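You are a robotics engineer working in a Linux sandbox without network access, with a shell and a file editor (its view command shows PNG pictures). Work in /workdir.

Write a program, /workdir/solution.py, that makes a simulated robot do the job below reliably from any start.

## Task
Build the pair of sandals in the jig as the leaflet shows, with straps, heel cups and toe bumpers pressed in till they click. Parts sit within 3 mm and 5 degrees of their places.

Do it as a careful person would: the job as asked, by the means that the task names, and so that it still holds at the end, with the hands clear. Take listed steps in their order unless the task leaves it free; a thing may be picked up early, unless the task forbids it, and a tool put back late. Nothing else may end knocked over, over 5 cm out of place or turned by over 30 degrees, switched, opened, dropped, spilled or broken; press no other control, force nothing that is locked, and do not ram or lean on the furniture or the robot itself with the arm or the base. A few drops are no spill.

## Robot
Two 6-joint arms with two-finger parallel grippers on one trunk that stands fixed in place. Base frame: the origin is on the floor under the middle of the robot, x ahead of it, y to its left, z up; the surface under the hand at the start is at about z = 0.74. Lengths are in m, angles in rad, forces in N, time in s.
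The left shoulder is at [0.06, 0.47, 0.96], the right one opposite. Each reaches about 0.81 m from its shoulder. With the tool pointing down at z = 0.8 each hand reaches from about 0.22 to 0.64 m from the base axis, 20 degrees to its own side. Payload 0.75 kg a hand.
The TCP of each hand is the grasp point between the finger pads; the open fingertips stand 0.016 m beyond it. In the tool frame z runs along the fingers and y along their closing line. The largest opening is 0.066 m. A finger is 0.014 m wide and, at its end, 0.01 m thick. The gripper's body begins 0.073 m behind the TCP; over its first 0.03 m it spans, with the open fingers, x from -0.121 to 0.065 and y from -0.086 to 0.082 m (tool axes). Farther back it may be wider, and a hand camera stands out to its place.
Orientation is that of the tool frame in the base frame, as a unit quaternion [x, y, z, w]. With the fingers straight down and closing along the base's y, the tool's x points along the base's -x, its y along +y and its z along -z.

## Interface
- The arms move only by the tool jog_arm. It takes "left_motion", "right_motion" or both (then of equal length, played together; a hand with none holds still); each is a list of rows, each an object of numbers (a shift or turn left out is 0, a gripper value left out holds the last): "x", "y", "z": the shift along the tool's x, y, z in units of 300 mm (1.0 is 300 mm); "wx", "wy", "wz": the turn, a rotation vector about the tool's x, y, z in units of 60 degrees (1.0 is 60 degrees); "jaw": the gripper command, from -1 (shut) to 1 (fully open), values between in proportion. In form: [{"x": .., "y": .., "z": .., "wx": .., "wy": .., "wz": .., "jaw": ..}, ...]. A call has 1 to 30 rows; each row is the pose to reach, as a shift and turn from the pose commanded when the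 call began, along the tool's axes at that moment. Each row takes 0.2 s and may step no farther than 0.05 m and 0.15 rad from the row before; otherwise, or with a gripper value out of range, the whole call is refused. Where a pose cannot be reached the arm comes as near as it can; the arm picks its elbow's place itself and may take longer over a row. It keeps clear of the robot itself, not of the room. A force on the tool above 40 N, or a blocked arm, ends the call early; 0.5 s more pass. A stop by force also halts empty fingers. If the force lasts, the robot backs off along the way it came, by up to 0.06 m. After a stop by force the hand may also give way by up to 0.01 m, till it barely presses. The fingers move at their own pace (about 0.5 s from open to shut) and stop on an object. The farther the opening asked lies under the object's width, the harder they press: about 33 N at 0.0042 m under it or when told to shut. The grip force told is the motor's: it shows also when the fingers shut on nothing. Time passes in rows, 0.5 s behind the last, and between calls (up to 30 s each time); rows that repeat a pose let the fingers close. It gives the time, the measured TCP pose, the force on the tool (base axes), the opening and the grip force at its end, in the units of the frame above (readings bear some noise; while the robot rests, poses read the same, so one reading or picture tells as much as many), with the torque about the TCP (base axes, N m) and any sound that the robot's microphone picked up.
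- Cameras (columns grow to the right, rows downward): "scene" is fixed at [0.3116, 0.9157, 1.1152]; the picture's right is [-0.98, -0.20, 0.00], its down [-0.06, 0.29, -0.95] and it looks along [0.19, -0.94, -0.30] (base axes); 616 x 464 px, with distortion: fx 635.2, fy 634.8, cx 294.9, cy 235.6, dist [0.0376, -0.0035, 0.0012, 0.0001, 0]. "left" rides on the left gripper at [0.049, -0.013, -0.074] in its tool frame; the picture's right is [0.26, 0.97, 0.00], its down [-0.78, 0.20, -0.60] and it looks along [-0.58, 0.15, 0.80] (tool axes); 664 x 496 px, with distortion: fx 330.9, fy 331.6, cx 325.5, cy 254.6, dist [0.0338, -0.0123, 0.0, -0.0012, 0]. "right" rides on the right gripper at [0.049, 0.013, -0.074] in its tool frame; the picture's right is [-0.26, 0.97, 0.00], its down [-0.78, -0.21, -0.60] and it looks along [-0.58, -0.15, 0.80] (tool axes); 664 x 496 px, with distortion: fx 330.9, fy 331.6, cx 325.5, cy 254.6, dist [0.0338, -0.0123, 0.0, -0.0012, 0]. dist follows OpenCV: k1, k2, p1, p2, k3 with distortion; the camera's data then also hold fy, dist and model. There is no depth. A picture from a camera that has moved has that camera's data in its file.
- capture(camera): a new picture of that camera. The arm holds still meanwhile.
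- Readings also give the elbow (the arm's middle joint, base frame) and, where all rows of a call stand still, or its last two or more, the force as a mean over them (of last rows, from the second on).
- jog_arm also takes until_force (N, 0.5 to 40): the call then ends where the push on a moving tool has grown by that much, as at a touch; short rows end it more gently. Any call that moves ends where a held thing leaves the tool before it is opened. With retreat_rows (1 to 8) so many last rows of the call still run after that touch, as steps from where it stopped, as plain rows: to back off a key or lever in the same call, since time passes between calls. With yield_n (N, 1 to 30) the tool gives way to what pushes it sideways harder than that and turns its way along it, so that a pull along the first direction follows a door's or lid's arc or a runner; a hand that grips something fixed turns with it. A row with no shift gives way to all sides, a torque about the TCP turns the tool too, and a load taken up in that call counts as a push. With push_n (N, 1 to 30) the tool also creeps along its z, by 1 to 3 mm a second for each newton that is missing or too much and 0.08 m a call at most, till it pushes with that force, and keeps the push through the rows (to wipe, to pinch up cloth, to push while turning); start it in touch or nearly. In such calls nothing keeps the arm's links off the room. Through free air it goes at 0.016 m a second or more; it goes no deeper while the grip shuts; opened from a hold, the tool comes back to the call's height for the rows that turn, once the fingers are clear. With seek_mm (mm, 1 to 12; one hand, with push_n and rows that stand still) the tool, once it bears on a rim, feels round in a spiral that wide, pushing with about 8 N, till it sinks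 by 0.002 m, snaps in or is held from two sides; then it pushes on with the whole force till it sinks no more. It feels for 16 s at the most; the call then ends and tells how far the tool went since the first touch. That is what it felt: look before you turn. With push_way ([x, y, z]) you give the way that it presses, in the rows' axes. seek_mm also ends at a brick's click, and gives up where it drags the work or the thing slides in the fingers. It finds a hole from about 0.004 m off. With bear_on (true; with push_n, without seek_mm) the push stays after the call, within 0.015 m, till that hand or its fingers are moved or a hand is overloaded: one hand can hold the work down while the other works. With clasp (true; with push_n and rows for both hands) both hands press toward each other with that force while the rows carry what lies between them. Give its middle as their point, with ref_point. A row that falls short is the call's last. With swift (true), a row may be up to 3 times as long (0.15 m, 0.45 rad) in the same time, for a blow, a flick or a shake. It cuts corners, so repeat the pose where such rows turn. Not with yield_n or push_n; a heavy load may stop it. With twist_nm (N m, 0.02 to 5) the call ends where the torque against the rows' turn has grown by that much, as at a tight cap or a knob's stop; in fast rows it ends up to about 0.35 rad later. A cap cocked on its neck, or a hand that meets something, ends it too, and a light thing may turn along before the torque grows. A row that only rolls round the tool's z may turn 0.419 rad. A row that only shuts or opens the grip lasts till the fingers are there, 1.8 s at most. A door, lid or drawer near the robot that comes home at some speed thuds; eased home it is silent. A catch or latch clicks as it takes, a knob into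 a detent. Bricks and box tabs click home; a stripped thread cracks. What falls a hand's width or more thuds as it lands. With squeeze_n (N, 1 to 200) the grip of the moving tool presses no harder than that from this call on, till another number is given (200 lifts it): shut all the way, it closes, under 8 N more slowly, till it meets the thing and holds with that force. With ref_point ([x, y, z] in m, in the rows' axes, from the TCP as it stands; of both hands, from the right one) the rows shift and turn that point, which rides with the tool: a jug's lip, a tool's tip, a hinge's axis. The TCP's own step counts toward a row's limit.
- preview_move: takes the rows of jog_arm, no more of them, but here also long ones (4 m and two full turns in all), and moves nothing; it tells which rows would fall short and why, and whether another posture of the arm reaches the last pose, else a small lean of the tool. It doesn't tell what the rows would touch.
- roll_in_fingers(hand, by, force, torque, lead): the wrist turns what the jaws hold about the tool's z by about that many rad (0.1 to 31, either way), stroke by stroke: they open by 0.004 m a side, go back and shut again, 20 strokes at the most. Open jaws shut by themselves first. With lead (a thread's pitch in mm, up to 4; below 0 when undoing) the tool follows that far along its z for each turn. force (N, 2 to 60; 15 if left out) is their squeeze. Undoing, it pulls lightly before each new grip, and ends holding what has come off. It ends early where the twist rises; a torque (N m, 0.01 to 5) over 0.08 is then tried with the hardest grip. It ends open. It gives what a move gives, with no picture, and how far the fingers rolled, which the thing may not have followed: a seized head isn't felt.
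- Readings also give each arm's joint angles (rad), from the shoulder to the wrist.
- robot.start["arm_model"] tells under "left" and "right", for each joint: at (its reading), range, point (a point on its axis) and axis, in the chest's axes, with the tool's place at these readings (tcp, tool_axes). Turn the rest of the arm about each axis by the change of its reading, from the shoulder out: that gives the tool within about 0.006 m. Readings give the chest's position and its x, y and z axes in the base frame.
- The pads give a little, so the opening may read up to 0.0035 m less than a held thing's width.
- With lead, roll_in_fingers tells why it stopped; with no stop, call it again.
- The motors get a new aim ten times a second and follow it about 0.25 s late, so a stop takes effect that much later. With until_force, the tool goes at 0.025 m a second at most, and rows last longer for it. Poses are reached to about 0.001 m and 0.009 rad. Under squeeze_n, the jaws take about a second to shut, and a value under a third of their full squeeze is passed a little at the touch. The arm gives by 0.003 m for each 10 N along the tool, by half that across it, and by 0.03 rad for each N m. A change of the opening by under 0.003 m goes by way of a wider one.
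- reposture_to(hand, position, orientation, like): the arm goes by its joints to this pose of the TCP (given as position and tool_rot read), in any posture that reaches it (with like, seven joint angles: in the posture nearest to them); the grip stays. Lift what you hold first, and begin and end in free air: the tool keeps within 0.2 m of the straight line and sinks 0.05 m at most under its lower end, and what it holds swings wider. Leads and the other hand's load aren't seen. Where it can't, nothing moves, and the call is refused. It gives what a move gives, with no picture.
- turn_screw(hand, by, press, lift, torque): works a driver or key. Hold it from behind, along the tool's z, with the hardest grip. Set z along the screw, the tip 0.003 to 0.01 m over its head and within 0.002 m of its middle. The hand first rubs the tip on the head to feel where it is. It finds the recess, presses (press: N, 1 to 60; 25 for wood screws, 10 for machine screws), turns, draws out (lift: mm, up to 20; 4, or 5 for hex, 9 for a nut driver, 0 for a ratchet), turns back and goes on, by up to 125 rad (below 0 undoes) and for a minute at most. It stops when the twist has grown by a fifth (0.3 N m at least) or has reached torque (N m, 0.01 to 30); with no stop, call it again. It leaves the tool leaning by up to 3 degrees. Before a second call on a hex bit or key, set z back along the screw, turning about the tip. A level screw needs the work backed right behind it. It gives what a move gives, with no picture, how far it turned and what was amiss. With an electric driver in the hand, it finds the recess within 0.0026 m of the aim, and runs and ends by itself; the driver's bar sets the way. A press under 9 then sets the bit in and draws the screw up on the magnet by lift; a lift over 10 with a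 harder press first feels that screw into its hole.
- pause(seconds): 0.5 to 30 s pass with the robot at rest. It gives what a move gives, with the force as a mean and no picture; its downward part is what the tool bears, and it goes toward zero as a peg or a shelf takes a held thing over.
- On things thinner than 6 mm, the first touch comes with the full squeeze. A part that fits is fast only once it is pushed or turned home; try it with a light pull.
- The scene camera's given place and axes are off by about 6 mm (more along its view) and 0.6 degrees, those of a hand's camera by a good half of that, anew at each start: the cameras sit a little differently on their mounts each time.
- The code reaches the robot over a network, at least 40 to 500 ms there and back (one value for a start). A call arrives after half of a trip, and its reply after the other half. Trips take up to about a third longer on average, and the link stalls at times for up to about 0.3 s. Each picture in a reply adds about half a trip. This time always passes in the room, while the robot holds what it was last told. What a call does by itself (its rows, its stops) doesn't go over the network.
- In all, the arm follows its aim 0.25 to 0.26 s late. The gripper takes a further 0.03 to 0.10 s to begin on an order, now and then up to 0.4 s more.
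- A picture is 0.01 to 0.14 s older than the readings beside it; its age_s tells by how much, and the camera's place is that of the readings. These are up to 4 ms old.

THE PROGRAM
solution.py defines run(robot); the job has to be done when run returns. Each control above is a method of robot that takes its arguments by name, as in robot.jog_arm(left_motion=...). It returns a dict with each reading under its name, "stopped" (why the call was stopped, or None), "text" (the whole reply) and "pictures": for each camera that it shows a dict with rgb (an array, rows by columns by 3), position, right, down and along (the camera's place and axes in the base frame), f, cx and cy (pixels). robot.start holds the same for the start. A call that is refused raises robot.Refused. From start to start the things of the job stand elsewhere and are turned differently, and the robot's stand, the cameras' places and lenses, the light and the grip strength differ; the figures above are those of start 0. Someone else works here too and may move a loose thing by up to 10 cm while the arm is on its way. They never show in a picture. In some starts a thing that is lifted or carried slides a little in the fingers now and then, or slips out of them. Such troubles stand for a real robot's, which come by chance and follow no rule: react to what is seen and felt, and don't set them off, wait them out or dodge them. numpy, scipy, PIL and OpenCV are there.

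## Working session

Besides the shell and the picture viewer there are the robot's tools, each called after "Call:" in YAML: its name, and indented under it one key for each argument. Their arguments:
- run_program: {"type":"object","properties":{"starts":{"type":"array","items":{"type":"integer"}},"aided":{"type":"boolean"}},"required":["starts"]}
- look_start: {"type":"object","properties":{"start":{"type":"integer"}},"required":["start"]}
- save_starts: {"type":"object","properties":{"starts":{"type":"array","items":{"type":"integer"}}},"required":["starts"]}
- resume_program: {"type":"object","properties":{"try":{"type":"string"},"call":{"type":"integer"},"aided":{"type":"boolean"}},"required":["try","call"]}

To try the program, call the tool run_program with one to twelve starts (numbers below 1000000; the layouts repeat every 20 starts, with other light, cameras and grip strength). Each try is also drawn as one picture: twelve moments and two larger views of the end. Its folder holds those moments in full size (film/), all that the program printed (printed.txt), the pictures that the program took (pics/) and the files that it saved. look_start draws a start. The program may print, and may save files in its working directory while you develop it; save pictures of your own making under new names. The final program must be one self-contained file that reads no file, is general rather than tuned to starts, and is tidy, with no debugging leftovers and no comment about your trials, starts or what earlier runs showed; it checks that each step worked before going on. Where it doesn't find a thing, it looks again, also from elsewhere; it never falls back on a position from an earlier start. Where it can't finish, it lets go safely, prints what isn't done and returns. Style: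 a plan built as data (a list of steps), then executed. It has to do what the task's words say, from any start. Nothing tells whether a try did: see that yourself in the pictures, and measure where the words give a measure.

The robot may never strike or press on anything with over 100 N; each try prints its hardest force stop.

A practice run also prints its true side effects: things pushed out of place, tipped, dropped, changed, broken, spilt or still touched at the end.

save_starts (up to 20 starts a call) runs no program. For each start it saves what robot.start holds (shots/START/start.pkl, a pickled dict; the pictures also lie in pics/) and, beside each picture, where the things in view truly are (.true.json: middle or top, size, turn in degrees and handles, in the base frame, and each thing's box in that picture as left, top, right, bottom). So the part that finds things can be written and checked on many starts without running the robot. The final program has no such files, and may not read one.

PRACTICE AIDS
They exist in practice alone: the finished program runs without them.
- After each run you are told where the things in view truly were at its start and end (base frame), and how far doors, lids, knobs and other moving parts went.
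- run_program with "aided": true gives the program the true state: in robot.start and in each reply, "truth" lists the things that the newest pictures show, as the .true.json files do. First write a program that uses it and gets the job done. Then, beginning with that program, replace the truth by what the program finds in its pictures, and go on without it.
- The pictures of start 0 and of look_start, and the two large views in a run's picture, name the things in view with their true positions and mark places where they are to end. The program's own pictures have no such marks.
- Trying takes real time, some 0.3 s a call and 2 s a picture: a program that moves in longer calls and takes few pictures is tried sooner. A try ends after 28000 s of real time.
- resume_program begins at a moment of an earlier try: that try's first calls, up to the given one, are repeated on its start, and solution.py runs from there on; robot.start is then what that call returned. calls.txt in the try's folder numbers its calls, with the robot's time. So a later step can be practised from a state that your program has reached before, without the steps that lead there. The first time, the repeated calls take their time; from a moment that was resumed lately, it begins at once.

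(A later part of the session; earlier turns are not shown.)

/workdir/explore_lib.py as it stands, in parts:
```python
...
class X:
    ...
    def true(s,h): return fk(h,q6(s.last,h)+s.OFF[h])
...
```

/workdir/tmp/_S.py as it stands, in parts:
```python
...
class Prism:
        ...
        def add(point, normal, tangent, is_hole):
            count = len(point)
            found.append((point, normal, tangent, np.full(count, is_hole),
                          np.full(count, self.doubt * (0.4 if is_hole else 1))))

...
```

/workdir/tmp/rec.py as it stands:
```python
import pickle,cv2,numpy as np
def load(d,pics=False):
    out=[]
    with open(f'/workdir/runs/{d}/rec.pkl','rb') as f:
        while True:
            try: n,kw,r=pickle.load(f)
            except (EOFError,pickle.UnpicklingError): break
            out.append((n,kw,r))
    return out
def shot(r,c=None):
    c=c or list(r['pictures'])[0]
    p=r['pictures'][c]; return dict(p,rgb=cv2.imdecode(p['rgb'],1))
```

```bash
cd /workdir; export OMP_NUM_THREADS=1; cat > tmp/t5.py <<'E'
import sys; sys.path[:0]=['/workdir/tmp','/workdir']
import rec,numpy as np,cmd as _c
E
cat runs/008_start1/printed.txt | cut -c1-200 | head -120
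```

```text
7, -1.7]
right_torque: [0.07, -0.01, 0.02]
right_finger_gap: 0.066
right_finger_force: 0.0
right_joint angles: [0.899, 0.258, 0.0, 1.456, 0.0, 1.45, 0.894]
right_elbow: [0.1449, -0.362, 1.2352]
chest position: [-0.0003, -0.0004, 0.9598]
chest axes: [[1.0, 0.0, 0.0], [0.0, 1.0, 0.0], [0.0, 0.0, 1.0]]
1]
right_torque: [-0.04, 0.07, -0.09]
right_finger_gap: 0.066
right_finger_force: 0.1
right_joint angles: [0.696, 0.429, 0.0, 1.759, -0.148, 0.836, 0.792]
right_elbow: [0.1985, -0.3539, 1.2084]
chest position: [-0.0003, -0.0004, 0.9598]
chest axes: [[1.0, 0.0, 0.0], [0.0, 1.0, 0.0], [0.0, 0.0, 1.0]]
rep         3.5 | c[0. 0. 0.] d[-3.   0.9 -7.4] e[ 2. 14. -2.  6.  9. -8.] | c[0. 0. 0.] d[-1.9  0.7 -2.8] e[ 3.  8. -4.  3.  7.  4.]  
pause       6.2 | c[0. 0. 0.] d[-3.   0.9 -7.4] e[ 2. 14. -2.  6.  9. -6.] | c[0. 0. 0.] d[-2.4  0.4 -4.2] e[ 3. 10. -2.  3.  5.  3.]  
pause       9.0 | c[0. 0. 0.] d[-3.   0.9 -7.4] e[ 2. 14. -2.  6.  9. -6.] | c[0. 0. 0.] d[-3.  -0.1 -4.7] e[ 3. 10.  0.  3.  5.  3.]  
pause      11.7 | c[0. 0. 0.] d[-3.1  1.1 -8.5] e[ 2. 16. -2.  6.  9. -6.] | c[0. 0. 0.] d[-3.  -0.1 -4.7] e[ 3. 10.  0.  3.  5.  3.]  
still      13.8 | c[0. 0. 0.] d[-3.2  1.3 -8.5] e[ 2. 16. -2.  6. 10. -6.] | c[0. 0. 0.] d[-3.3 -2.4 -4.4] e[ 0. 10. -2.  3. 17. -4.]  
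still      15.0 | c[0. 0. 0.] d[-3.7  1.7 -9.1] e[ 2. 16. -0.  6. 10. -6.] | c[0. 0. 0.] d[-3.1 -2.4 -4.6] e[ 0. 12. -5.  3. 21. -4.]  
still      16.1 | c[0. 0. 0.] d[-3.7  1.7 -9.1] e[ 2. 16. -0.  6. 10. -6.] | c[0. 0. 0.] d[-3.1 -2.4 -4.6] e[ 0. 12. -5.  3. 21. -4.]  
still      17.3 | c[0. 0. 0.] d[-3.7  1.7 -9.1] e[ 2. 16. -0.  6. 10. -6.] | c[0. 0. 0.] d[-2.6 -2.  -4. ] e[ 0. 12. -7.  3. 21. -4.]  
stair2     18.2 | c[0. 0. 2.] d[ -3.7   1.7 -11.1] e[ 2. 19.  1.  5.  5. -4.] | c[0. 0. 2.] d[-3.3 -2.7 -6.1] e[ 0. 16. -5.  2. 21. -3.]  
stair2     19.2 | c[0. 0. 4.] d[ -4.3   2.7 -13.3] e[ 2. 22.  3.  4.  7. -2.] | c[0. 0. 4.] d[-3.5 -2.8 -7.7] e[ 0. 19. -5.  3. 21. -4.]  
stair2     20.1 | c[0. 0. 6.] d[ -4.6   3.3 -15.4] e[ 2. 25.  5.  2.  5. -0.] | c[0. 0. 6.] d[-3.8 -3.2 -9.3] e[ 0. 23. -5.  2. 21. -4.]  
stair2     21.1 | c[0. 0. 8.] d[ -5.1   3.8 -17.6] e[ 2. 28.  6.  2.  5.  2.] | c[0. 0. 8.] d[ -4.2  -3.3 -10.3] e[ 0. 25. -5.  3. 21. -3.]  
stair2     22.0 | c[ 0.  0. 10.] d[ -5.5   4.  -19.2] e[ 2. 31.  6.  3.  5.  4.] | c[ 0.  0. 10.] d[ -4.4  -3.5 -11.8] e[ 0. 28. -5.  2. 20. -2.]  
stair2     23.0 | c[ 0.  0. 12.] d[ -6.    4.9 -21.3] e[ 2. 34.  8.  2.  6.  3.] | c[ 0.  0. 12.] d[ -4.5  -3.7 -13.4] e[ 0. 32. -5.  2. 20. -1.]  
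stair2     24.0 | c[ 0.  0. 14.] d[ -6.8   5.5 -23.6] e[ 2. 37. 10.  3.  6.  4.] | c[ 0.  0. 14.] d[ -4.4  -3.4 -13.4] e[ 0. 32. -6.  3. 20. -2.]  
stair2     24.9 | c[ 0.  0. 16.] d[ -7.3   6.  -25.5] e[ 2. 40. 11.  4.  6.  4.] | c[ 0.  0. 16.] d[ -5.   -4.1 -12.8] e[ 0. 30. -4.  2. 23. -2.]  
stair2     25.9 | c[ 0.  0. 18.] d[ -7.4   6.2 -25.4] e[ 2. 39. 13.  3.  6.  2.] | c[ 0.  0. 18.] d[ -4.6  -3.8 -12.1] e[ 0. 29. -4.  2. 21. -1.]  
stair2     26.8 | c[ 0.  0. 20.] d[ -7.4   6.2 -25.4] e[ 2. 38. 13.  3.  6.  3.] | c[ 0.  0. 20.] d[ -5.2  -4.1 -12.9] e[ 0. 29. -2.  3. 21. -2.]  
stair2     27.8 | c[ 0.  0. 22.] d[ -7.3   5.9 -24.8] e[ 2. 37. 13.  4.  5.  3.] | c[ 0.  0. 22.] d[ -4.5  -3.6 -13. ] e[ 0. 30. -4.  2. 19. -1.]  
stair2     28.7 | c[ 0.  0. 24.] d[ -7.4   6.3 -24.8] e[ 2. 37. 13.  2.  8.  3.] | c[ 0.  0. 24.] d[ -4.9  -4.  -13.3] e[ 0. 30. -1.  2. 19. -2.]  
stair2     29.6 | c[ 0.  0. 22.] d[ -7.2   5.6 -22.5] e[ 2. 34. 10.  6. 10.  1.] | c[ 0.  0. 22.] d[ -4.6  -3.7 -11.1] e[ 0. 26. -5.  2. 24. -3.]  
stair2     30.6 | c[ 0.  0. 20.] d[ -6.8   4.9 -20.4] e[ 2. 31.  8.  7. 11. -1.] | c[ 0.  0. 20.] d[-4.  -3.2 -9. ] e[ 0. 23. -7.  3. 26. -4.]  
stair2     31.6 | c[ 0.  0. 18.] d[ -5.7   4.1 -18.2] e[ 1. 29.  6.  8.  9. -3.] | c[ 0.  0. 18.] d[-3.  -2.2 -6.9] e[ 0. 20. -9.  4. 24. -5.]  
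stair2     32.5 | c[ 0.  0. 16.] d[ -5.3   4.2 -16.1] e[ 1. 26.  4.  7. 12. -5.] | c[ 0.  0. 16.] d[-2.3 -1.5 -4.8] e[  0.  16. -11.   4.  25.  -6.]  
stair2     33.4 | c[ 0.  0. 14.] d[ -3.8   2.7 -12.6] e[ 1. 21.  2.  5.  8. -7.] | c[ 0.  0. 14.] d[-1.4 -1.8 -2.7] e[ -2.  12. -13.   5.  27.  -7.]  
stair2     35.1 | c[ 0.  0. 12.] d[ -3.3   1.9 -10.4] e[ 1. 18.  0.  6.  8. -9.] | c[ 0.  0. 12.] d[-0.5 -1.  -0.6] e[ -2.   9. -15.   6.  27.  -8.]  
stair2     36.1 | c[ 0.  0. 10.] d[-2.6  1.3 -8.4] e[ 1. 15. -1.  5.  6. -6.] | c[ 0.  0. 10.] d[-0.3 -0.7  0.6] e[ -2.   7. -17.   6.  29.  -9.]  
stair2     37.0 | c[0. 0. 8.] d[-1.8  0.7 -6.2] e[ 1. 12. -3.  4.  6. -7.] | c[0. 0. 8.] d[0.6 0.1 1. ] e[ -2.   9. -21.   7.  30. -10.]  
stair2     38.0 | c[0. 0. 6.] d[-1.9  0.5 -5.7] e[ 1. 11. -2.  5.  5. -7.] | c[0. 0. 6.] d[1.6 0.7 2.2] e[ -2.   7. -22.   6.  28. -11.]  
stair2     39.0 | c[0. 0. 4.] d[-1.7  0.6 -5.2] e[ 1. 11. -4.  5.  8. -7.] | c[0. 0. 4.] d[1.4 0.8 1.6] e[ -2.   8. -22.   7.  28. -13.]  
stair2     39.9 | c[0. 0. 2.] d[-1.9  0.6 -5.8] e[ 1. 12. -4.  6.  7. -7.] | c[0. 0. 2.] d[1.5 0.9 1.8] e[ -2.   9. -24.   7.  30. -14.]  
stair2     40.9 | c[0. 0. 0.] d[-1.8  0.4 -5.3] e[ 1. 12. -5.  6.  9. -8.] | c[0. 0. 0.] d[2.  1.  1.7] e[ -2.  10. -26.   6.  30. -15.]  
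stair2     41.8 | c[ 0.  0. -2.] d[-1.9  0.3 -6. ] e[ 1. 13. -5.  7.  7. -8.] | c[ 0.  0. -2.] d[2.5 1.6 2.7] e[ -2.   8. -26.   7.  29. -14.]  
stair2     42.8 | c[ 0.  0. -4.] d[-1.6  0.2 -5.4] e[ 1. 13. -7.  6.  9. -8.] | c[ 0.  0. -4.] d[2.7 1.5 3. ] e[ -2.   7. -26.   6.  28. -15.]  
stair2     43.7 | c[ 0.  0. -6.] d[-1.7  0.4 -5.2] e[ 1. 11. -5.  6.  8. -7.] | c[ 0.  0. -6.] d[2.8 1.8 2.4] e[ -2.   9. -27.   6.  28. -14.]  
stair2     44.6 | c[ 0.  0. -8.] d[-1.9  0.8 -5.8] e[ 1. 12. -5.  5.  9. -5.] | c[ 0.  0. -8.] d[2.6 1.6 3.4] e[ -2.   7. -27.   7.  31. -15.]  
stair2     45.6 | c[  0.   0. -10.] d[-1.7  0.5 -5.8] e[ 1. 12. -4.  5.  6. -5.] | c[  0.   0. -10.] d[2.5 1.6 2.4] e[ -2.   9. -26.   7.  29. -16.]  
stair2     46.6 | c[  0.   0. -12.] d[-2.   0.6 -6.2] e[ 1. 13. -4.  6.  7. -6.] | c[  0.   0. -12.] d[2.9 2.1 2.9] e[ -2.   8. -27.   8.  27. -17.]  
stair2     47.5 | c[  0.   0. -14.] d[-1.9  0.2 -5.7] e[ 1. 12. -6.  7.  8. -7.] | c[  0.   0. -14.] d[2.7 1.6 2.7] e[ -2.   8. -26.   7.  29. -18.]  
stair2     48.5 | c[  0.   0. -16.] d[-2.2  0.8 -6.3] e[ 1. 13. -5.  7.  9. -7.] | c[  0.   0. -16.] d[2.9 1.9 2.5] e[ -2.   9. -28.   7.  29. -17.]  
stair2     49.4 | c[  0.   0. -18.] d[-1.6  0.3 -5.6] e[ 1. 13. -6.  6.  7. -7.] | c[  0.   0. -18.] d[2.7 1.5 1.9] e[ -2.  10. -27.   6.  29. -18.]  
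stair2     50.4 | c[  0.   0. -20.] d[-2.4  1.2 -7.1] e[ 1. 13. -2.  5.  7. -7.] | c[  0.   0. -20.] d[2.4 1.4 2.5] e[ -2.   8. -26.   7.  30. -17.]  
stair2     51.3 | c[  0.   0. -22.] d[-2.1  0.8 -6.6] e[ 1. 13. -3.  5.  6. -8.] | c[  0.   0. -22.] d[2.8 1.5 2.2] e[ -2.   9. -26.   6.  28. -18.]  
stair2     52.3 | c[  0.   0. -24.] d[-2.   0.4 -6.6] e[ 1. 14. -4.  7.  5. -6.] | c[  0.   0. -24.] d[2.7 1.6 2.9] e[ -2.   7. -26.   7.  29. -18.]  
stair2     53.2 | c[  0.   0. -22.] d[-2.6  1.  -9.2] e[ 1. 17. -1.  5.  2. -4.] | c[  0.   0. -22.] d[2.7 1.6 0.9] e[ -2.  11. -24.   6.  23. -16.]  
stair2     54.9 | c[  0.   0. -20.] d[ -2.8   1.4 -11.3] e[ 1. 20. -0.  4. -0. -2.] | c[  0.   0. -20.] d[ 0.5 -0.5 -1.9] e[ -2.  15. -21.   5.  29. -15.]  
stair2     55.9 | c[  0.   0. -18.] d[ -3.5   2.6 -13.5] e[ 1. 24.  1.  3.  2. -0.] | c[  0.   0. -18.] d[-0.1 -1.2 -4. ] e[ -2.  19. -20.   4.  29. -14.]  
stair2     56.8 | c[  0.   0. -16.] d[ -4.1   3.3 -15.7] e[ 1. 27.  2.  3.  3.  2.] | c[  0.   0. -16.] d[-0.8 -1.9 -6.1] e[ -2.  23. -19.   3.  29. -13.]  
stair2     57.8 | c[  0.   0. -14.] d[ -4.5   4.  -17.8] e[ 1. 30.  3.  1.  3.  4.] | c[  0.   0. -14.] d[-1.4 -2.5 -8.1] e[ -2.  27. -17.   3.  28. -12.]  
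stair2     58.7 | c[  0.   0. -12.] d[ -5.    4.4 -20. ] e[ 1. 34.  5.  2.  1.  3.] | c[  0.   0. -12.] d[ -1.8  -2.9 -10.2] e[ -2.  31. -16.   2.  25. -11.]  
stair2     59.7 | c[  0.   0. -10.] d[ -5.9   5.2 -22.3] e[ 1. 37.  6.  3.  3.  3.] | c[  0.   0. -10.] d[-2.3 -3.1 -9.7] e[ -2.  29. -14.   3.  27.  -9.]  
stair2     60.6 | c[ 0.  0. -8.] d[ -6.2   5.7 -24.3] e[ 1. 40.  7.  2.  2.  5.] | c[ 0.  0. -8.] d[-2.  -3.  -9.9] e[ -2.  30. -15.   2.  26.  -8.]  
stair2     61.6 | c[ 0.  0. -6.] d[ -6.4   5.8 -24.4] e[ 1. 39.  9.  3.  1.  4.] | c[ 0.  0. -6.] d[ -3.   -3.6 -11.1] e[ -2.  31. -13.   3.  27.  -7.]  
stair2     62.5 | c[ 0.  0. -4.] d[ -6.4   6.  -24.8] e[ 1. 40. 10.  1. -0.  4.] | c[ 0.  0. -4.] d[ -2.7  -3.4 -10.1] e[ -2.  28. -12.   3.  25.  -6.]  
stair2     63.5 | c[ 0.  0. -2.] d[ -6.4   6.2 -24.3] e[ 1. 39. 10.  1.  2.  4.] | c[ 0.  0. -2.] d[ -3.3  -3.7 -10. ] e[ -2.  27. -10.   4.  27.  -5.]  
stair2     64.5 | c[0. 0. 0.] d[ -6.8   6.4 -24.9] e[ 1. 39. 12.  2.  2.  5.] | c[0. 0. 0.] d[ -3.3  -3.8 -10.7] e[ -2.  29. -11.   3.  26.  -4.]  
stair0     65.4 | c[2. 0. 0.] d[ -8.    5.3 -22.4] e[ 4. 32. 15.  2.  2.  4.] | c[2. 0. 0.] d[-4.  -2.7 -8.5] e[  1.  24. -11.   3.  29.  -4.]  
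stair0     66.4 | c[4. 0. 0.] d[ -8.7   3.9 -20.4] e[ 7. 28. 16.  1.  1.  7.] | c[4. 0. 0.] d[-4.  -2.3 -6.7] e[  2.  20. -10.   2.  30.  -3.]  
stair0     67.3 | c[6. 0. 0.] d[ -7.1   4.5 -17.6] e[ 4. 24. 14.  2.  3.  3.] | c[6. 0. 0.] d[-4.2 -2.2 -5.5] e[ 2. 15. -8.  3. 30. -3.]  
stair0     68.3 | c[8. 0. 0.] d[ -7.9   4.  -16.4] e[ 5. 19. 19.  0.  1.  4.] | c[8. 0. 0.] d[-3.3 -2.2 -3.6] e[ 1. 11. -8.  2. 28. -4.]  
stair0     69.2 | c[10.  0.  0.] d[ -6.9   3.7 -13.5] e[ 4. 14. 17.  1.  2.  3.] | c[10.  0.  0.] d[-3.  -0.6 -1.3] e[  3.   7. -10.   4.  27.  -4.]  
stair0     70.2 | c[12.  0.  0.] d[ -6.1   2.9 -11.4] e[ 4. 12. 15.  1.  2.  5.] | c[12.  0.  0.] d[-3.3 -0.5 -0.8] e[ 4.  6. -9.  3. 28. -2.]  
stair0     71.1 | c[14.  0.  0.] d[ -7.    3.  -11.7] e[ 5. 10. 19.  2.  1.  6.] | c[14.  0.  0.] d[-3.  -0.6 -0.6] e[  3.   6. -10.   4.  29.  -4.]  
stair0     72.1 | c[16.  0.  0.] d[ -6.3   3.5 -11. ] e[ 4. 10. 17.  1.  2.  5.] | c[16.  0.  0.] d[-3.7 -0.3 -1. ] e[  5.   6. -10.   3.  30.  -1.]  
stair0     73.0 | c[18.  0.  0.] d[ -6.4   3.5 -12.2] e[ 3. 12. 17.  1.  1.  3.] | c[18.  0.  0.] d[-3.2 -0.5 -0.5] e[ 4.  5. -9.  3. 28. -1.]  
stair0     74.0 | c[20.  0.  0.] d[ -7.4   2.5 -11.9] e[ 6. 12. 15.  2.  5.  3.] | c[20.  0.  0.] d[-2.9 -0.5 -0.5] e[  3.   6. -11.   2.  29.  -3.]  
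stair0     75.0 | c[22.  0.  0.] d[ -6.5   2.4 -12.2] e[ 5. 14. 12.  2.  5.  3.] | c[22.  0.  0.] d[-2.9  0.2 -0.9] e[  4.   7. -12.   3.  28.  -2.]  
stair0     75.9 | c[24.  0.  0.] d[ -6.3   2.4 -12.3] e[ 5. 14. 12.  1.  3.  5.] | c[24.  0.  0.] d[-3.1 -0.8 -1. ] e[ 3.  6. -9.  2. 28. -2.]  
stair0     76.8 | c[22.  0.  0.] d[ -4.3   2.4 -12.3] e[ 2. 19.  3.  3.  7.  0.] | c[22.  0.  0.] d[-0.5 -0.4 -0.4] e[  0.  10. -19.   3.  31.  -6.]  
stair0     77.8 | c[20.  0.  0.] d[ -2.    2.1 -12.2] e[-1. 24. -6.  5.  8. -5.] | c[20.  0.  0.] d[ 1.3 -0.4 -0.9] e[ -3.  15. -25.   4.  31. -10.]  
stair0     78.8 | c[18.  0.  0.] d[ -1.7   3.6 -14.9] e[-4. 29. -6.  6.  8. -8.] | c[18.  0.  0.] d[ 2.2 -1.2 -2.2] e[ -5.  19. -27.   5.  32. -13.]  
stair0     79.7 | c[16.  0.  0.] d[ -1.7   4.  -16.4] e[-4. 32. -6.  7.  7. -9.] | c[16.  0.  0.] d[ 1.3 -2.3 -5.1] e[ -6.  23. -24.   6.  30. -13.]  
stair0     80.7 | c[14.  0.  0.] d[ -1.5   5.3 -19.3] e[-6. 36. -4.  7.  6. -8.] | c[14.  0.  0.] d[ 1.6 -1.2 -5.9] e[ -5.  28. -28.   7.  31. -14.]  
stair0     81.6 | c[12.  0.  0.] d[ -2.    5.1 -21.3] e[-5. 41. -6.  6.  7. -8.] | c[12.  0.  0.] d[ 1.  -2.7 -7.4] e[ -7.  30. -26.   8.  33. -16.]  
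stair0     82.6 | c[10.  0.  0.] d[ -1.9   5.8 -21.2] e[-6. 40. -6.  6.  9. -9.] | c[10.  0.  0.] d[ 1.  -2.2 -7.8] e[ -6.  31. -27.   7.  32. -14.]  
stair0     83.5 | c[8. 0. 0.] d[ -2.9   5.  -21.4] e[-4. 40. -4.  6.  8. -6.] | c[8. 0. 0.] d[ 0.9 -2.8 -7.8] e[ -7.  30. -25.   6.  32. -15.]  
stair0     84.5 | c[6. 0. 0.] d[ -2.6   5.8 -21.6] e[-4. 40. -2.  4.  5. -6.] | c[6. 0. 0.] d[ 1.3 -2.3 -7.3] e[ -7.  30. -27.   7.  33. -15.]  
stair0     85.4 | c[4. 0. 0.] d[ -2.7   5.5 -21.5] e[-4. 40. -3.  6.  6. -7.] | c[4. 0. 0.] d[ 0.9 -2.2 -8.2] e[ -6.  32. -25.   6.  30. -14.]  
stair0     86.4 | c[2. 0. 0.] d[ -2.    5.6 -20.8] e[-5. 39. -4.  5.  7. -8.] | c[2. 0. 0.] d[ 1.7 -2.6 -7.3] e[ -8.  31. -28.   7.  33. -14.]  
stair0     87.3 | c[0. 0. 0.] d[ -1.9   5.3 -20.6] e[-5. 40. -5.  6.  7. -8.] | c[0. 0. 0.] d[ 0.9 -2.7 -7.6] e[ -7.  29. -23.   6.  28. -15.]  
stair0     88.3 | c[-2.  0.  0.] d[ -2.5   5.2 -19.7] e[-4. 37. -4.  6.  8. -7.] | c[-2.  0.  0.] d[ 1.6 -2.6 -8.2] e[ -8.  32. -26.   7.  29. -15.]  
stair0     89.2 | c[-4.  0.  0.] d[ -2.3   5.  -20. ] e[-4. 38. -5.  5.  7. -6.] | c[-4.  0.  0.] d[ 1.3 -1.9 -7.1] e[ -6.  29. -25.   6.  28. -14.]  
stair0     90.2 | c[-6.  0.  0.] d[ -2.7   4.7 -20.3] e[-3. 39. -4.  5.  6. -6.] | c[-6.  0.  0.] d[ 0.7 -2.5 -7.6] e[ -6.  29. -23.   6.  29. -15.]  
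stair0     91.1 | c[-8.  0.  0.] d[ -2.6   5.1 -20.2] e[-4. 38. -2.  5.  6. -7.] | c[-8.  0.  0.] d[ 1.5 -2.3 -7.7] e[ -7.  31. -26.   7.  29. -15.]  
stair0     92.1 | c[-10.   0.   0.] d[ -2.7   5.3 -21.1] e[-4. 39. -1.  5.  4. -7.] | c[-10.   0.   0.] d[ 1.3 -2.2 -7.5] e[ -6.  30. -25.   6.  29. -16.]  
stair0     93.0 | c[-12.   0.   0.] d[ -2.3   5.3 -20. ] e[-5. 37. -2.  7.  5. -6.] | c[-12.   0.   0.] d[ 1.9 -2.7 -6.2] e[ -8.  27. -24.   7.  29. -16.]  
stair0     94.0 | c[-14.   0.   0.] d[ -1.9   5.1 -19. ] e[-5. 37. -4.  6.  6. -7.] | c[-14.   0.   0.] d[ 1.2 -3.  -7.2] e[ -7.  28. -22.   6.  29. -15.]  
stair0     94.9 | c[-16.   0.   0.] d[ -2.5   5.1 -18.8] e[-4. 36. -2.  6.  6. -6.] | c[-16.   0.   0.] d[ 1.1 -3.  -7.2] e[ -8.  28. -22.   6.  29. -15.]  
stair0     95.9 | c[-18.   0.   0.] d[ -2.2   4.7 -19.2] e[-4. 38. -5.  7.  7. -7.] | c[-18.   0.   0.] d[ 1.9 -3.3 -7.1] e[ -9.  29. -24.   5.  29. -16.]  
stair0     96.8 | c[-20.   0.   0.] d[ -2.7   4.7 -19.1] e[-3. 37. -3.  6.  7. -6.] | c[-20.   0.   0.] d[ 1.6 -2.8 -7.2] e[ -8.  29. -23.   6.  29. -16.]  
stair0     97.8 | c[-22.   0.   0.] d[ -2.3   5.9 -19.5] e[-5. 36.  0.  6.  4. -6.] | c[-22.   0.   0.] d[ 1.5 -2.  -7.1] e[ -6.  30. -25.   6.  29. -13.]  
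stair0     98.7 | c[-24.   0.   0.] d[ -2.3   5.4 -18.8] e[-4. 36. -2.  5.  7. -7.] | c[-24.   0.   0.] d[ 1.1 -2.3 -7.6] e[ -7.  30. -23.   7.  27. -15.]  
stair0     99.7 | c[-22.   0.   0.] d[ -4.3   5.4 -18.8] e[-1. 32.  5.  4.  4. -2.] | c[-22.   0.   0.] d[-1.2 -2.6 -7.7] e[ -3.  26. -16.   6.  27. -10.]  
stair0    100.6 | c[-20.   0.   0.] d[ -6.5   5.7 -18.8] e[ 2. 28. 13.  2.  4.  3.] | c[-20.   0.   0.] d[-3.3 -2.7 -6.8] e[-0. 20. -9.  5. 27. -6.]  
stair0    101.6 | c[-18.   0.   0.] d[ -7.5   4.3 -16.9] e[ 5. 24. 13.  3.  5.  3.] | c[-18.   0.   0.] d[-4.8 -2.4 -6.1] e[ 3. 16. -6.  4. 27. -4.]  
stair0    102.5 | c[-16.   0.   0.] d[ -7.2   3.  -14.3] e[ 6. 20. 12.  3.  4.  3.] | c[-16.   0.   0.] d[-3.8 -1.4 -3.8] e[ 3. 12. -8.  3. 27. -3.]  
stair0    103.5 | c[-14.   0.   0.] d[ -7.2   2.7 -12.9] e[ 6. 16. 14.  3.  2.  5.] | c[-14.   0.   0.] d[-3.5 -1.9 -2.5] e[ 3.  8. -6.  3. 27. -3.]  
stair0    104.5 | c[-12.   0.   0.] d[ -6.8   3.1 -11. ] e[ 5. 11. 15.  3.  4.  4.] | c[-12.   0.   0.] d[-4.  -0.9 -1. ] e[ 5.  4. -5.  3. 26.  0.]  
stair0    105.4 | c[-10.   0.   0.] d[ -6.5   2.6 -11. ] e[ 5. 12. 14.  3.  2.  3.] | c[-10.   0.   0.] d[-2.9 -1.7 -0.9] e[ 2.  4. -6.  2. 25. -2.]  
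stair0    106.3 | c[-8.  0.  0.] d[ -6.5   3.8 -10.2] e[ 4.  8. 19.  1.  2.  5.] | c[-8.  0.  0.] d[-3.6 -0.9 -1.1] e[ 4.  5. -7.  3. 26. -3.]  
stair0    107.3 | c[-6.  0.  0.] d[ -6.    3.2 -10.5] e[ 4. 11. 14.  2.  3.  5.] | c[-6.  0.  0.] d[-2.5 -0.7  0.3] e[ 3.  3. -9.  2. 27. -2.]  
stair0    108.2 | c[-4.  0.  0.] d[-6.5  2.7 -9.8] e[ 5.  8. 16.  2.  1.  4.] | c[-4.  0.  0.] d[-3.  -0.2 -0.1] e[ 4.  4. -9.  3. 26. -2.]  
stair0    109.2 | c[-2.  0.  0.] d[ -6.5   3.  -11.8] e[ 5. 13. 14.  2.  3.  5.] | c[-2.  0.  0.] d[-3.5 -0.8 -1. ] e[ 4.  5. -7.  2. 26. -3.]  
stair0    110.2 | c[0. 0. 0.] d[ -6.3   3.4 -10.9] e[ 4. 11. 16.  2.  3.  5.] | c[0. 0. 0.] d[-3.2 -1.4 -1. ] e[ 2.  5. -7.  3. 26. -4.]  
```

```bash
cd /workdir; cat runs/009_start1/printed.txt | cut -c1-150 | head -140; cat tmp/exp1.py
```

```text
rep       3.3 | l d[-1.7 -0.9 -4.3] e[ 3. 11. -3.  3.  3.  5.] F[ 0.  -0.9  1.5] | r d[-2.2  1.2 -3. ] e[ 2.  7. -2.  9.  3. -0.] F[1.1 0.7 1.5]  
until     0.8 | l d[-2.2 -0.9 -4.3] e[ 4. 11. -3.  3.  4.  5.] F[ 0.3 -1.7  1.9]  
until     0.7 | r d[-1.2 -1.2 -3.9] e[-3.  8.  1.  9.  2. -7.] F[1.9 0.  1. ]  
until     0.8 | l d[-1.1 -0.3 -4.2] e[ 1. 12. -5.  4.  6. -0.] F[-0.1 -0.2  1.7]  
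until     1.7 | r d[-3.8 -2.6 -4.3] e[-1.  7.  3.  8. 13. -9.] F[-3.6 -2.3  0.3]  
until     0.7 | l d[-0.6  0.4 -3. ] e[-1.  8. -4.  5.  6. -4.] F[-0.2 -1.2  1.6]  
until     0.7 | r d[-3.4 -2.6 -3.3] e[ -0.   7.  -2.   5.  21. -10.] F[-2.3 -1.5  1.6]  
until     0.8 | l d[-0.7  1.1 -5.3] e[-2. 12. -0.  3.  1. -4.] F[ 0.7 -0.1  1.2]  
until     0.7 | r d[-2.7 -5.1 -6.5] e[ -6.  13.   1.   5.  16. -14.] F[-3.3 -2.7 -0.2]  
until     0.8 | l d[ 0.4  2.1 -4.6] e[-5. 11. -2.  4.  3. -9.] F[ 1.4 -1.4  1.6]  
until     0.8 | r d[-0.9 -2.  -3. ] e[ -3.  11.  -9.   6.  20. -11.] F[-0.2 -1.5  0.2]  
until     0.8 | l d[-6.6  2.7 -8. ] e[ 5.  7. 17.  2.  0.  6.] F[-2.7  2.8 -0.4]  
until     0.8 | r d[-3.2 -2.8 -4.3] e[-1.  9. -0.  4. 17. -6.] F[-3.1 -2.7  0.7]  
until     0.7 | l d[-2.4  3.2 -8.9] e[-2. 15.  7.  3.  0. -3.] F[-0.6  1.  -0.1]  
until     0.8 | r d[ 0.5  0.5 -1.2] e[ -1.  11. -16.   7.  19. -10.] F[0.9 0.4 1.6]  
until     0.7 | l d[-2.8  1.9 -7.6] e[ 1. 14.  4.  3.  3. -1.] F[ 0.8 -0.4 -0.2]  
until     0.8 | r d[ 0.2 -1.6 -1.3] e[ -5.   8. -10.   7.  18. -13.] F[-1.9 -0.9  0.8]  
until     0.7 | l d[-3.5  0.  -9.5] e[ 5. 21. -0.  2.  3.  4.] F[ 2.  -2.9  0.3]  
until     1.6 | r d[ 0.  -0.2 -1.6] e[ -2.  10. -13.   6.  18. -11.] F[-0.9 -0.3  1. ]  
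until     0.7 | l d[-4.4  3.6 -9.9] e[ 1. 14. 13.  2. -1.  1.] F[-2.1  2.1  0.4]  
until     1.6 | r d[-2.   0.7 -2.4] e[  4.  13. -15.   5.  26.  -3.] F[ 0.2  0.9 -0.9]  
until     0.8 | l d[-2.  -0.  -4.6] e[ 2. 10. -1.  4.  4. -2.] F[1.1 0.2 1.4]  
until     0.8 | r d[-0.4 -1.5 -1.4] e[ -3.  11. -15.   6.  28. -11.] F[ 0.8 -0.8  0.4]  
until     0.7 | l d[-1.9  0.5 -4.2] e[ 1.  9. -0.  3.  4. -2.] F[ 1.1 -0.9  1.4]  
until     0.8 | r d[-2.6 -3.2 -1.4] e[-2.  4. -4.  6. 24. -9.] F[-2.1 -1.8  1.3]  
until     0.7 | l d[ -1.8   2.2 -10.1] e[-1. 21.  2.  2. -0. -2.] F[ 1.7 -0.9 -0.9]  
until     0.8 | r d[-1.6 -0.2  2. ] e[  1.   1. -12.   6.  29.  -6.] F[-1.3 -1.2  0.8]  
until     0.8 | l d[ -3.6   4.9 -11.3] e[-2. 17. 13.  1. -1. -2.] F[-1.3  0.7  0.6]  
until     0.7 | r d[-0.4  1.7  1.2] e[  3.   7. -20.   4.  28.  -4.] F[0.6 1.5 1. ]  
until     1.8 | l d[-2.5  2.3 -3.4] e[-0.  9. -5.  4. 21. -6.] F[-3.9  3.6 -1. ]  
until     0.8 | r d[-1.7 -3.9 -3.6] e[ -5.  11.  -8.   5.  26. -10.] F[-2.4 -0.7 -0.6]  
until     0.7 | l d[-2.1  2.7 -3.5] e[-1. 10. -6.  4. 22. -6.] F[-3.4  3.1  0.4]  
until     0.9 | r d[ 1.2 -2.7  2.4] e[ -7.   1. -13.   7.  27. -17.] F[ 0.5 -1.2  1.9]  
until     0.8 | l d[ 0.9  2.6 -0.9] e[ -6.  10. -15.   6.  27. -14.] F[ 0.   2.1 -0.1]  
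until     0.9 | r d[-2.2 -2.6 -6.8] e[ -1.  20. -11.   3.  24.  -6.] F[ 1.  -0.1 -1.6]  
until     0.9 | l d[-0.9  3.8 -8.5] e[ -5.  24. -11.   3.  22.  -9.] F[-0.8  0.9 -0.9]  
until     1.6 | r d[0.4 0.4 1.2] e[ -0.   6. -18.   6.  26.  -9.] F[-0.5 -0.1  1.5]  
until     0.8 | l d[-2.5  3.5 -2.6] e[-2.  8. -6.  4. 27. -8.] F[-3.8  2.9  0.4]  
until     0.8 | r d[-1.4 -2.8 -5.7] e[ -3.  18. -10.   3.  22.  -8.] F[-1.3 -1.2 -1. ]  
until     0.8 | l d[ 1.4  1.9 -1.3] e[ -6.  12. -18.   5.  26. -13.] F[-0.2  1.2  0.3]  
until     0.7 | r d[-1.6 -1.2 -4.6] e[  0.  17. -13.   3.  24.  -5.] F[ 1.3  0.8 -1. ]  
until     0.8 | l d[-0.7  3.8 -1.8] e[ -6.   7.  -8.   7.  25. -15.] F[-1.9  3.4  1.2]  
until     0.9 | r d[-0.6 -5.4 -2. ] e[ -9.   6.  -5.   6.  24. -17.] F[-2.8 -2.8  1.1]  
until     0.8 | l d[ 3.   1.1 -6.8] e[ -8.  29. -26.   7.  23. -17.] F[ 3.7 -3.2 -0.3]  
until     0.8 | r d[ 1.1 -1.  -6.1] e[ -4.  25. -21.   5.  22. -11.] F[ 3.8  2.7 -0.2]  
rep       2.0 | l d[ -1.7   5.  -13.7] e[ -6.  35. -10.   5.  23.  -6.] F[-0.5  0.4 -3. ] | r d[ -3.1  -4.8 -13.1] e[-4. 32. -7.  2. 20. -4.] F[-0.4  
swift     0.7 | l d[ -0.2   3.5 -10.1] e[ -6.  31. -16.   6.  25.  -8.] F[ 1.3 -0.6 -0.9]  
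swift     0.8 | r d[-0.1 -2.6 -8. ] e[ -5.  27. -17.   5.  24.  -9.] F[ 2.1  2.5 -1.2]  
swift     0.7 | l d[-0.4  5.1 -6.8] e[ -9.  20. -11.   7.  27. -12.] F[-0.9  1.2 -0.4]  
swift     0.8 | r d[-3.2 -2.9 -8.1] e[-0. 21. -7.  2. 22. -4.] F[-2.1 -0.9 -0.8]  
swift     0.7 | l d[-0.6  3.6 -8.4] e[ -6.  24. -11.   6.  22.  -8.] F[-0.7  1.3 -1.3]  
swift     0.8 | r d[-0.1 -2.  -3.7] e[ -4.  16. -16.   5.  26. -10.] F[0.1 0.2 0.5]  
swift     0.7 | l d[-0.6  3.3 -5.1] e[ -5.  18. -13.   7.  27.  -9.] F[-2.8  2.   0. ]  
swift     0.8 | r d[ 0.9 -2.  -9.5] e[ -5.  32. -19.   2.  19.  -8.] F[ 3.2  2.3 -1.4]  
swift     0.7 | l d[ 4.4  0.2 -1.1] e[ -9.  20. -31.   7.  29. -15.] F[ 2.  -1.1  0.9]  
swift     0.8 | r d[ 0.1 -3.3 -2.9] e[ -6.  12. -12.   4.  24. -12.] F[ 1.  -0.2  0.9]  
swift     0.7 | l d[  0.2   2.6 -10.2] e[ -5.  32. -17.   4.  22.  -9.] F[-0.7  0.  -1.1]  
swift     0.8 | r d[-1.1 -5.2 -3.8] e[ -8.   9.  -3.   4.  20. -13.] F[-3.4 -3.  -0.2]  
swift     0.7 | l d[ 0.4  2.9 -7.3] e[ -6.  26. -18.   5.  27. -11.] F[ 0.2 -0.6 -0.7]  
swift     0.8 | r d[ 0.5 -1.4 -2.6] e[ -3.  15. -17.   4.  25.  -9.] F[1.2 1.1 0.6]  
swift     0.7 | l d[ 2.3  1.  -5.8] e[ -6.  28. -27.   6.  27. -13.] F[ 2.7 -3.4 -0.7]  
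swift     0.8 | r d[ 2.2 -2.7 -5.5] e[ -8.  23. -19.   4.  20. -13.] F[ 2.6  0.4 -1.4]  
swift     0.7 | l d[-0.9  1.8 -4.2] e[ -2.  17. -14.   6.  25.  -9.] F[-1.3  1.1 -0.8]  
swift     0.8 | r d[-3.8 -2.8 -2. ] e[ 0.  5. -3.  4. 26. -6.] F[-4.3 -2.7  0.7]  
swift     1.5 | l d[ 1.3  0.2 -1.8] e[ -4.  16. -23.   7.  27. -10.] F[ 1.5 -0.5  0.1]  
swift     0.7 | r d[-0.2 -1.3 -8.2] e[ -2.  29. -20.   3.  24.  -7.] F[ 3.2  2.1 -2.1]  
swift     0.8 | l d[-1.3  2.9 -2.9] e[-3. 11. -9.  5. 25. -9.] F[-2.7  3.   0.9]  
swift     0.7 | r d[ 1.8 -2.9 -5.5] e[ -8.  24. -21.   6.  27. -15.] F[ 3.3  2.8 -0.8]  
swift     0.8 | l d[-1.3  1.3 -7.4] e[ -0.  25. -16.   4.  25.  -4.] F[ 0.8  0.  -1.3]  
swift     0.7 | r d[-3.1 -0.9 -6.1] e[ 3. 18. -9.  3. 22. -2.] F[-0.4 -0.3 -0.2]  
swift     0.8 | l d[ 1.2 -1.6  0. ] e[ -1.  15. -28.   7.  31. -11.] F[ 2.4 -0.5  2.5]  
swift     0.8 | r d[-2.4 -0.6 -3.1] e[  2.  13. -12.   4.  26.  -4.] F[-1.1 -0.4  1. ]  
swift     0.7 | l d[-1.5  0.4 -3.2] e[  1.  14. -14.   6.  25.  -7.] F[-1.6  1.5  0.8]  
swift     0.7 | r d[ 2.4 -0.6 -0.5] e[ -6.  13. -23.   7.  26. -15.] F[1.8 1.6 1.3]  
swift     0.8 | l d[-0.1 -0.2 -2.4] e[ -1.  17. -22.   7.  29.  -9.] F[ 0.6 -1.3 -0.8]  
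swift     0.8 | r d[-0.3 -2.1 -6.4] e[ -4.  22. -14.   5.  20. -10.] F[ 0.8 -0.4 -1.3]  
swift     0.7 | l d[ 0.2 -1.  -0.8] e[ -0.  15. -24.   7.  29. -10.] F[ 1.1 -1.8 -0.1]  
swift     0.8 | r d[ 1.2  0.  -4.7] e[ -2.  23. -22.   5.  23. -10.] F[ 2.6  4.2 -0.1]  
swift     0.7 | l d[ 0.7  0.8 -4. ] e[ -4.  19. -20.   7.  24. -12.] F[-0.1 -0.7  0. ]  
swift     0.8 | r d[ 1.  -0.4  1.8] e[ -3.   5. -18.   6.  28. -14.] F[0.4 0.5 1.9]  
swift     1.5 | l d[-0.2 -2.2  0.8] e[  3.   8. -18.   6.  21.  -8.] F[ 1.1 -1.7  1.8]  
swift     0.8 | r d[ 0.4  0.1 -0.4] e[ -1.   9. -16.   5.  22. -11.] F[-0.1 -0.2  0.4]  
swift     0.7 | l d[-0.2  1.  -4.2] e[ -2.  15. -11.   4.  16.  -8.] F[ 0.9 -0.6 -0.5]  
swift     1.5 | r d[-0.3 -0.6 -1.6] e[ -1.  12. -16.   6.  26. -10.] F[ 0.1 -0.9  0.4]  
swift     0.8 | l d[ 1.2  0.8 -3.9] e[ -4.  19. -19.   6.  21. -12.] F[ 1.8 -2.4  0.3]  
swift     0.7 | r d[-3.7  2.1 -3.2] e[  9.  14. -13.   3.  24.   2.] F[-0.3 -0.1 -0.5]  
swift     0.8 | l d[-2.5  4.1 -6.6] e[-3. 14.  0.  4. 16. -9.] F[-2.1  3.5 -0.2]  
swift     0.8 | r d[-2.5  2.9 -3.1] e[  9.  17. -19.   4.  27.   1.] F[ 2.8  2.4 -0.1]  
swift     0.7 | l d[-1.2  1.4 -1.7] e[ -1.   8.  -9.   6.  20. -10.] F[-1.   1.1  1.3]  
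swift     0.7 | r d[-1.8  3.5  0.8] e[  8.   9. -21.   4.  30.   3.] F[ 1.5  1.6 -0.2]  
rep       2.0 | l d[ -3.8   4.8 -14.6] e[-2. 32. -1.  3. 16. -2.] F[-0.7 -0.2 -2.6] | r d[ -5.8  -3.7 -11.5] e[ 2. 26. -3.  2. 24.  2.] F[-0.1  0.2 -3
twist     0.8 | l d[ -2.4   5.4 -10.4] e[-5. 22. -1.  4. 18. -6.] F[-1.6  1.  -0.8]  
twist     0.8 | r d[-4.2 -3.5 -6.1] e[-0. 16. -5.  4. 28. -3.] F[-0.9 -1.  -1. ]  
twist     0.7 | l d[ 0.7  0.1 -2.9] e[ -3.  17. -19.   7.  22. -11.] F[ 1.7 -2.5  0.8]  
twist     0.8 | r d[-6.4  1.  -3.8] e[11. 10. -5.  2. 26.  4.] F[-3.2 -1.6 -0.4]  
twist     0.7 | l d[-1.7  1.  -4.5] e[ 0. 14. -8.  5. 16. -6.] F[-1.4  2.1 -0.3]  
twist     0.7 | r d[-1.6 -1.6 -3.6] e[ -1.  14. -13.   4.  26.  -7.] F[ 0.9 -0.2  0.2]  
twist     0.8 | l d[-0.4  0.6 -6.7] e[ -2.  22. -14.   5.  17.  -7.] F[ 1.4 -1.7 -0.2]  
twist     0.8 | r d[-0.7 -0.1 -2.3] e[  1.  14. -18.   4.  27.  -7.] F[2.1 1.8 0.3]  
twist     0.7 | l d[ 0.8  2.2 -6.8] e[ -6.  23. -14.   6.  18. -13.] F[ 2.3 -1.3  0.3]  
twist     0.7 | r d[-3.1 -1.4 -6.9] e[ 2. 20. -9.  2. 23. -3.] F[ 1.3  0.1 -1.8]  
twist     0.8 | l d[-1.5  1.5 -6.6] e[-1. 19. -9.  5. 17. -5.] F[ 0.7  0.4 -0.5]  
twist     0.8 | r d[-2.8 -2.8 -2.6] e[-1.  9. -7.  4. 28. -8.] F[-1.  -0.9 -0.5]  
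twist     0.7 | l d[-0.4  2.1 -7. ] e[ -4.  21. -10.   5.  16.  -8.] F[ 1.1 -1.  -0.3]  
twist     0.8 | r d[-0.3  0.2 -2.6] e[  0.  16. -20.   5.  28.  -8.] F[ 3.3  2.7 -0.7]  
twist     0.7 | l d[-4.1  2.8 -8.5] e[ 2. 18. -1.  4. 17. -2.] F[-3.   2.5 -1. ]  
twist     0.8 | r d[-4.9 -1.2 -8. ] e[ 5. 21. -7.  2. 24.  1.] F[ 0.8  0.3 -2.4]  
twist     0.7 | l d[-0.4  3.2 -5.9] e[ -6.  18. -10.   6.  20. -12.] F[1.1 0.6 0.3]  
twist     0.8 | r d[-1.6  2.1 -2.9] e[  6.  18. -22.   4.  30.  -2.] F[1.7 2.8 0.4]  
twist     0.7 | l d[ 0.7  0.2 -7.5] e[ -3.  28. -21.   6.  20. -10.] F[ 3.3 -2.7 -0.6]  
twist     0.7 | r d[-1.7  0.8 -2.6] e[  3.  16. -19.   5.  30.  -6.] F[2.1 1.8 0.1]  
twist     0.8 | l d[-1.8  4.2 -5. ] e[ -5.  11.  -3.   6.  19. -12.] F[-2.4  2.6 -0.4]  
twist     0.8 | r d[-3.1 -0.5 -6.1] e[  3.  20. -12.   4.  24.  -4.] F[-0.1 -0.8 -1.7]  
twist     0.7 | l d[-4.2  3.1 -8. ] e[ 1. 17. -0.  4. 18. -2.] F[-1.8  2.1 -1.3]  
twist     0.8 | r d[-0.9 -1.8 -2.7] e[ -3.  14. -16.   6.  30. -10.] F[0.6 0.1 0. ]  
twist     0.7 | l d[-1.1 -1.5 -0.4] e[  3.   9. -15.   5.  20.  -7.] F[ 0.5 -1.9  0.9]  
twist     0.8 | r d[-3.3  1.4 -4. ] e[  7.  16. -14.   4.  25.   0.] F[ 1.5  0.1 -0.7]  
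twist     0.7 | l d[-0.7  4.4 -7.7] e[ -6.  19.  -6.   4.  17. -12.] F[-1.2  0.8 -1.1]  
twist     0.8 | r d[-2.9  0.7  0.8] e[  4.   3. -11.   6.  27.  -5.] F[-2.1 -1.3  1.6]  
twist     0.8 | l d[-1.6  2.  -6.5] e[ -1.  19. -10.   4.  20.  -7.] F[ 0.8 -0.9 -0.7]  
twist     0.7 | r d[ 0.4 -1.1 -2.8] e[ -3.  15. -17.   5.  24. -10.] F[ 1.7  0.4 -0.3]  
twist     0.7 | l d[-3.4  3.6 -7.2] e[-1. 15.  0.  3. 17. -4.] F[-2.6  2.7 -0.9]  
twist     1.5 | r d[0.5 0.3 0.6] e[ -1.   8. -18.   5.  25.  -9.] F[-1.4 -0.8  0.9]  
twist     1.5 | l d[ 0.2  0.6 -1.5] e[ -2.  11. -14.   5.  20.  -7.] F[-1.6  0.8  0.6]  
twist     0.8 | r d[-2.7 -0.6 -4.2] e[  3.  15. -11.   3.  24.  -2.] F[-2.2 -1.6  0.3]  
twist     0.7 | l d[-0.7  5.1 -3.8] e[ -7.   9.  -3.   4.  21. -10.] F[-3.   3.  -0.2]  
twist     0.8 | r d[-2.3 -1.9 -1.8] e[ -1.   8.  -9.   6.  26. -10.] F[-3.4 -3.   1. ]  
twist     0.7 | l d[ 2.6 -0.7  1.4] e[ -4.  10. -25.   6.  26. -11.] F[ 1.1 -1.3  2.2]  
twist     0.8 | r d[-0.6 -0.8 -9.6] e[ -1.  32. -20.   4.  22.  -7.] F[ 1.6  2.1 -1.7]  
twist     0.7 | l d[ 1.9  1.5 -2.9] e[ -6.  15. -16.   5.  19. -11.] F[ 0.2 -0.4  0.4]  
twist     0.8 | r d[-4.8 -0.1 -8.1] e[ 7. 22. -8.  2. 21.  2.] F[-0.7 -0.1 -2.9]  
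twist     0.7 | l d[ 2.3  2.6 -1.7] e[ -9.  12. -15.   6.  20. -14.] F[ 0.   2.  -0.3]  
twist     0.8 | r d[-2.7  0.6 -2.2] e[  4.  11. -12.   5.  25.  -4.] F[-1.8 -0.1  1.6]  
twist     0.7 | l d[-0.5  1.7 -2.1] e[ -2.  11. -12.   5.  23.  -7.] F[-2.9  2.6  1.1]  
twist     0.8 | r d[-0.5  1.9 -0.2] e[  3.  11. -20.   6.  27.  -8.] F[0.8 1.2 0.5]  
rep       2.0 | l d[ -1.4   5.2 -12.8] e[-6. 32. -8.  3. 21. -6.] F[ 0.1 -0.2 -2.7] | r d[ -5.1  -2.4 -12.2] e[ 3. 30. -7.  2. 22.  2.] F[-1.1 -0.3 -1
plain     0.7 | l d[-0.4  3.3 -7.1] e[ -5.  23. -13.   4.  25.  -8.] F[-1.1  0.9 -0.9]  
plain     0.8 | r d[-4.4 -0.4 -8.4] e[  6.  25. -12.   3.  27.  -0.] F[-0.6 -1.  -0.9]  
plain     0.9 | l d[ 1.4 -0.4 -5.1] e[ -2.  25. -26.   5.  25.  -7.] F[ 3.  -3.  -0.3]  
plain     0.8 | r d[ -4.   -3.9 -10. ] e[-1. 24. -4.  3. 21. -6.] F[-2.2 -1.1 -0.7]  

def run(robot):
    H={n:Hand(robot,n) for n in HANDS}
    base={'left':pose([0.47,0.10,0.84],attitude(0,20*DEG)),'right':pose([0.42,-0.20,0.84],attitude(0,10*DEG))}
    log=[]
    def send(tag,C,**o):
        a={}
        for n,h in H.items():
            rows=[]
            for c in C[n]:
                st=inverse(h.command)@c
                rows.append(dict(zip(("x","y","z","wx","wy","wz"),map(float,np.r_[st[:3,3]/.3,rotvec(st[:3,:3])/(60*DEG)]))))
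            a[n+'_motion']=rows; h.command=C[n][-1]
        r=robot.jog_arm(**a,**o); show(tag,r)
    def show(tag,r):
        s=f"{tag:8s} {r['time']:6.1f}"
        for n,h in H.items():
            h.read(r)
            s+=f" | c{np.round(difference(h.command,base[n])[:3]/MM,1)} d{np.round(difference(h.forward(h.angles)[0],h.command)[:3]/MM,1)} e{np.round((h.angles-h.solve(h.command))/MM)}"
        print(s,r['stopped'] or '', 'REACH' if 'out of reach' in r['text'] else '')
    for n,h in H.items():
        r=robot.reposture_to(hand=n,position=list(base[n][:3,3]),orientation=list(Rotation.from_matrix(base[n][:3,:3]).as_quat())); h.command=base[n]
        print(r['text'][-300:])
    show('rep',r)
    for k in range(3): show('pause',robot.pause(seconds=2))
    for k in range(4): send('still',{n:[base[n]]*2 for n in H})
    for ax in (2,0,1):
        for a in list(range(2,26,2))+list(range(22,-26,-2))+list(range(-22,1,2)):
            send('stair%d'%ax,{n:[shifted(base[n],np.eye(3)[ax]*a*MM)] for n in H})
    for k in range(3): show('pause',robot.pause(seconds=2))
    for rep in range(3):
        send('up',{n:[shifted(base[n],UP*.03)] for n in H})
        send('down',{n:[shifted(base[n],UP*z) for z in np.linspace(.03,0,8)] for n in H})
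        send('still',{n:[base[n]]*2 for n in H})
        send('dn',{n:[shifted(base[n],UP*-.03)] for n in H})
        send('upto',{n:[shifted(base[n],UP*z) for z in np.linspace(-.03,0,8)] for n in H})
        send('still',{n:[base[n]]*2 for n in H})
```

```bash
cd /workdir; export OMP_NUM_THREADS=1; python - <<'E'
import json,glob,pickle,numpy as np
fs=sorted(glob.glob('shots/0/pics/*.true.json')); print(fs)
d=json.load(open([f for f in fs if 'scene' in f][0]))
print(json.dumps(d)[:1500])
names=set()
for s in range(20):
    for f in glob.glob(f'shots/{s}/pics/*scene*.true.json'):
        d=json.load(open(f)); T=d if isinstance(d,list) else d.get('things',d)
        for t in T: names.add(t['name'])
        print(s,[(t['name'][:12],np.round(t.get('middle',t.get('top'))[:2],3).tolist(),t.get('turn')) for t in T if 'sole' in t['name'] or 'bed' in t['name'] or 'leaf' in t['name'] or 'jig' in t['name']])
print(names)
st=pickle.load(open('shots/0/start.pkl','rb')); print(st['arm_model']['left'])
E
```

```text
['shots/0/pics/000_left.true.json', 'shots/0/pics/000_right.true.json', 'shots/0/pics/000_scene.true.json']
{"time_s": 0.0, "things": [{"name": "left outsole", "centre": [0.487, 0.14, 0.746], "size": [0.203, 0.071, 0.012], "yaw": -4.0, "tilt": 0, "foot_top_z": [0.74, 0.752], "box": [217, 303, 359, 339]}, {"name": "left footbed", "centre": [0.445, 0.25, 0.746], "size": [0.203, 0.071, 0.012], "yaw": -10.0, "tilt": 0, "foot_top_z": [0.74, 0.752], "box": [224, 337, 383, 391]}, {"name": "heel cushion", "centre": [0.517, 0.38, 0.75], "size": [0.022, 0.022, 0.02], "yaw": 15.0, "tilt": 0, "foot_top_z": [0.74, 0.76], "box": [195, 401, 218, 429]}, {"name": "ball cushion", "centre": [0.579, 0.366, 0.75], "size": [0.032, 0.022, 0.02], "yaw": 7.0, "tilt": 0, "foot_top_z": [0.74, 0.76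], "box": [139, 388, 171, 416]}, {"name": "shank", "centre": [0.464, 0.372, 0.747], "size": [0.048, 0.01, 0.014], "yaw": -29.0, "tilt": 0, "foot_top_z": [0.74, 0.754], "box": [239, 402, 279, 435]}, {"name": "right outsole", "centre": [0.482, -0.233, 0.746], "size": [0.203, 0.071, 0.012], "yaw": -4.0, "tilt": 0, "foot_top_z": [0.74, 0.752], "box": [277, 230, 383, 248]}, {"name": "right footbed", "centre": [0.48, -0.358, 0.746], "size": [0.203, 0.071, 0.012], "yaw": 10.0, "tilt": 0, "foot_top_z": [0.74, 0.752], "box": [291, 214, 388, 229]}, {"name": "heel cushion", "centre": [0.343, -0.425, 0.75], "size": [0.022, 0.022, 0.02], "yaw": 29.0, "tilt": 0, "foot_top_z": [0.74, 0.76], "box": [401, 208, 412, 220]}, {"name": "ball cushion", "centre": [0.455, -0.483, 0.75], "size": [0.032, 0.022, 0.02], "yaw": 1.0, "tilt": 0, "Traceback (most recent call last):
  File "<stdin>", line 10, in <module>
TypeError: 'NoneType' object is not subscriptable
```

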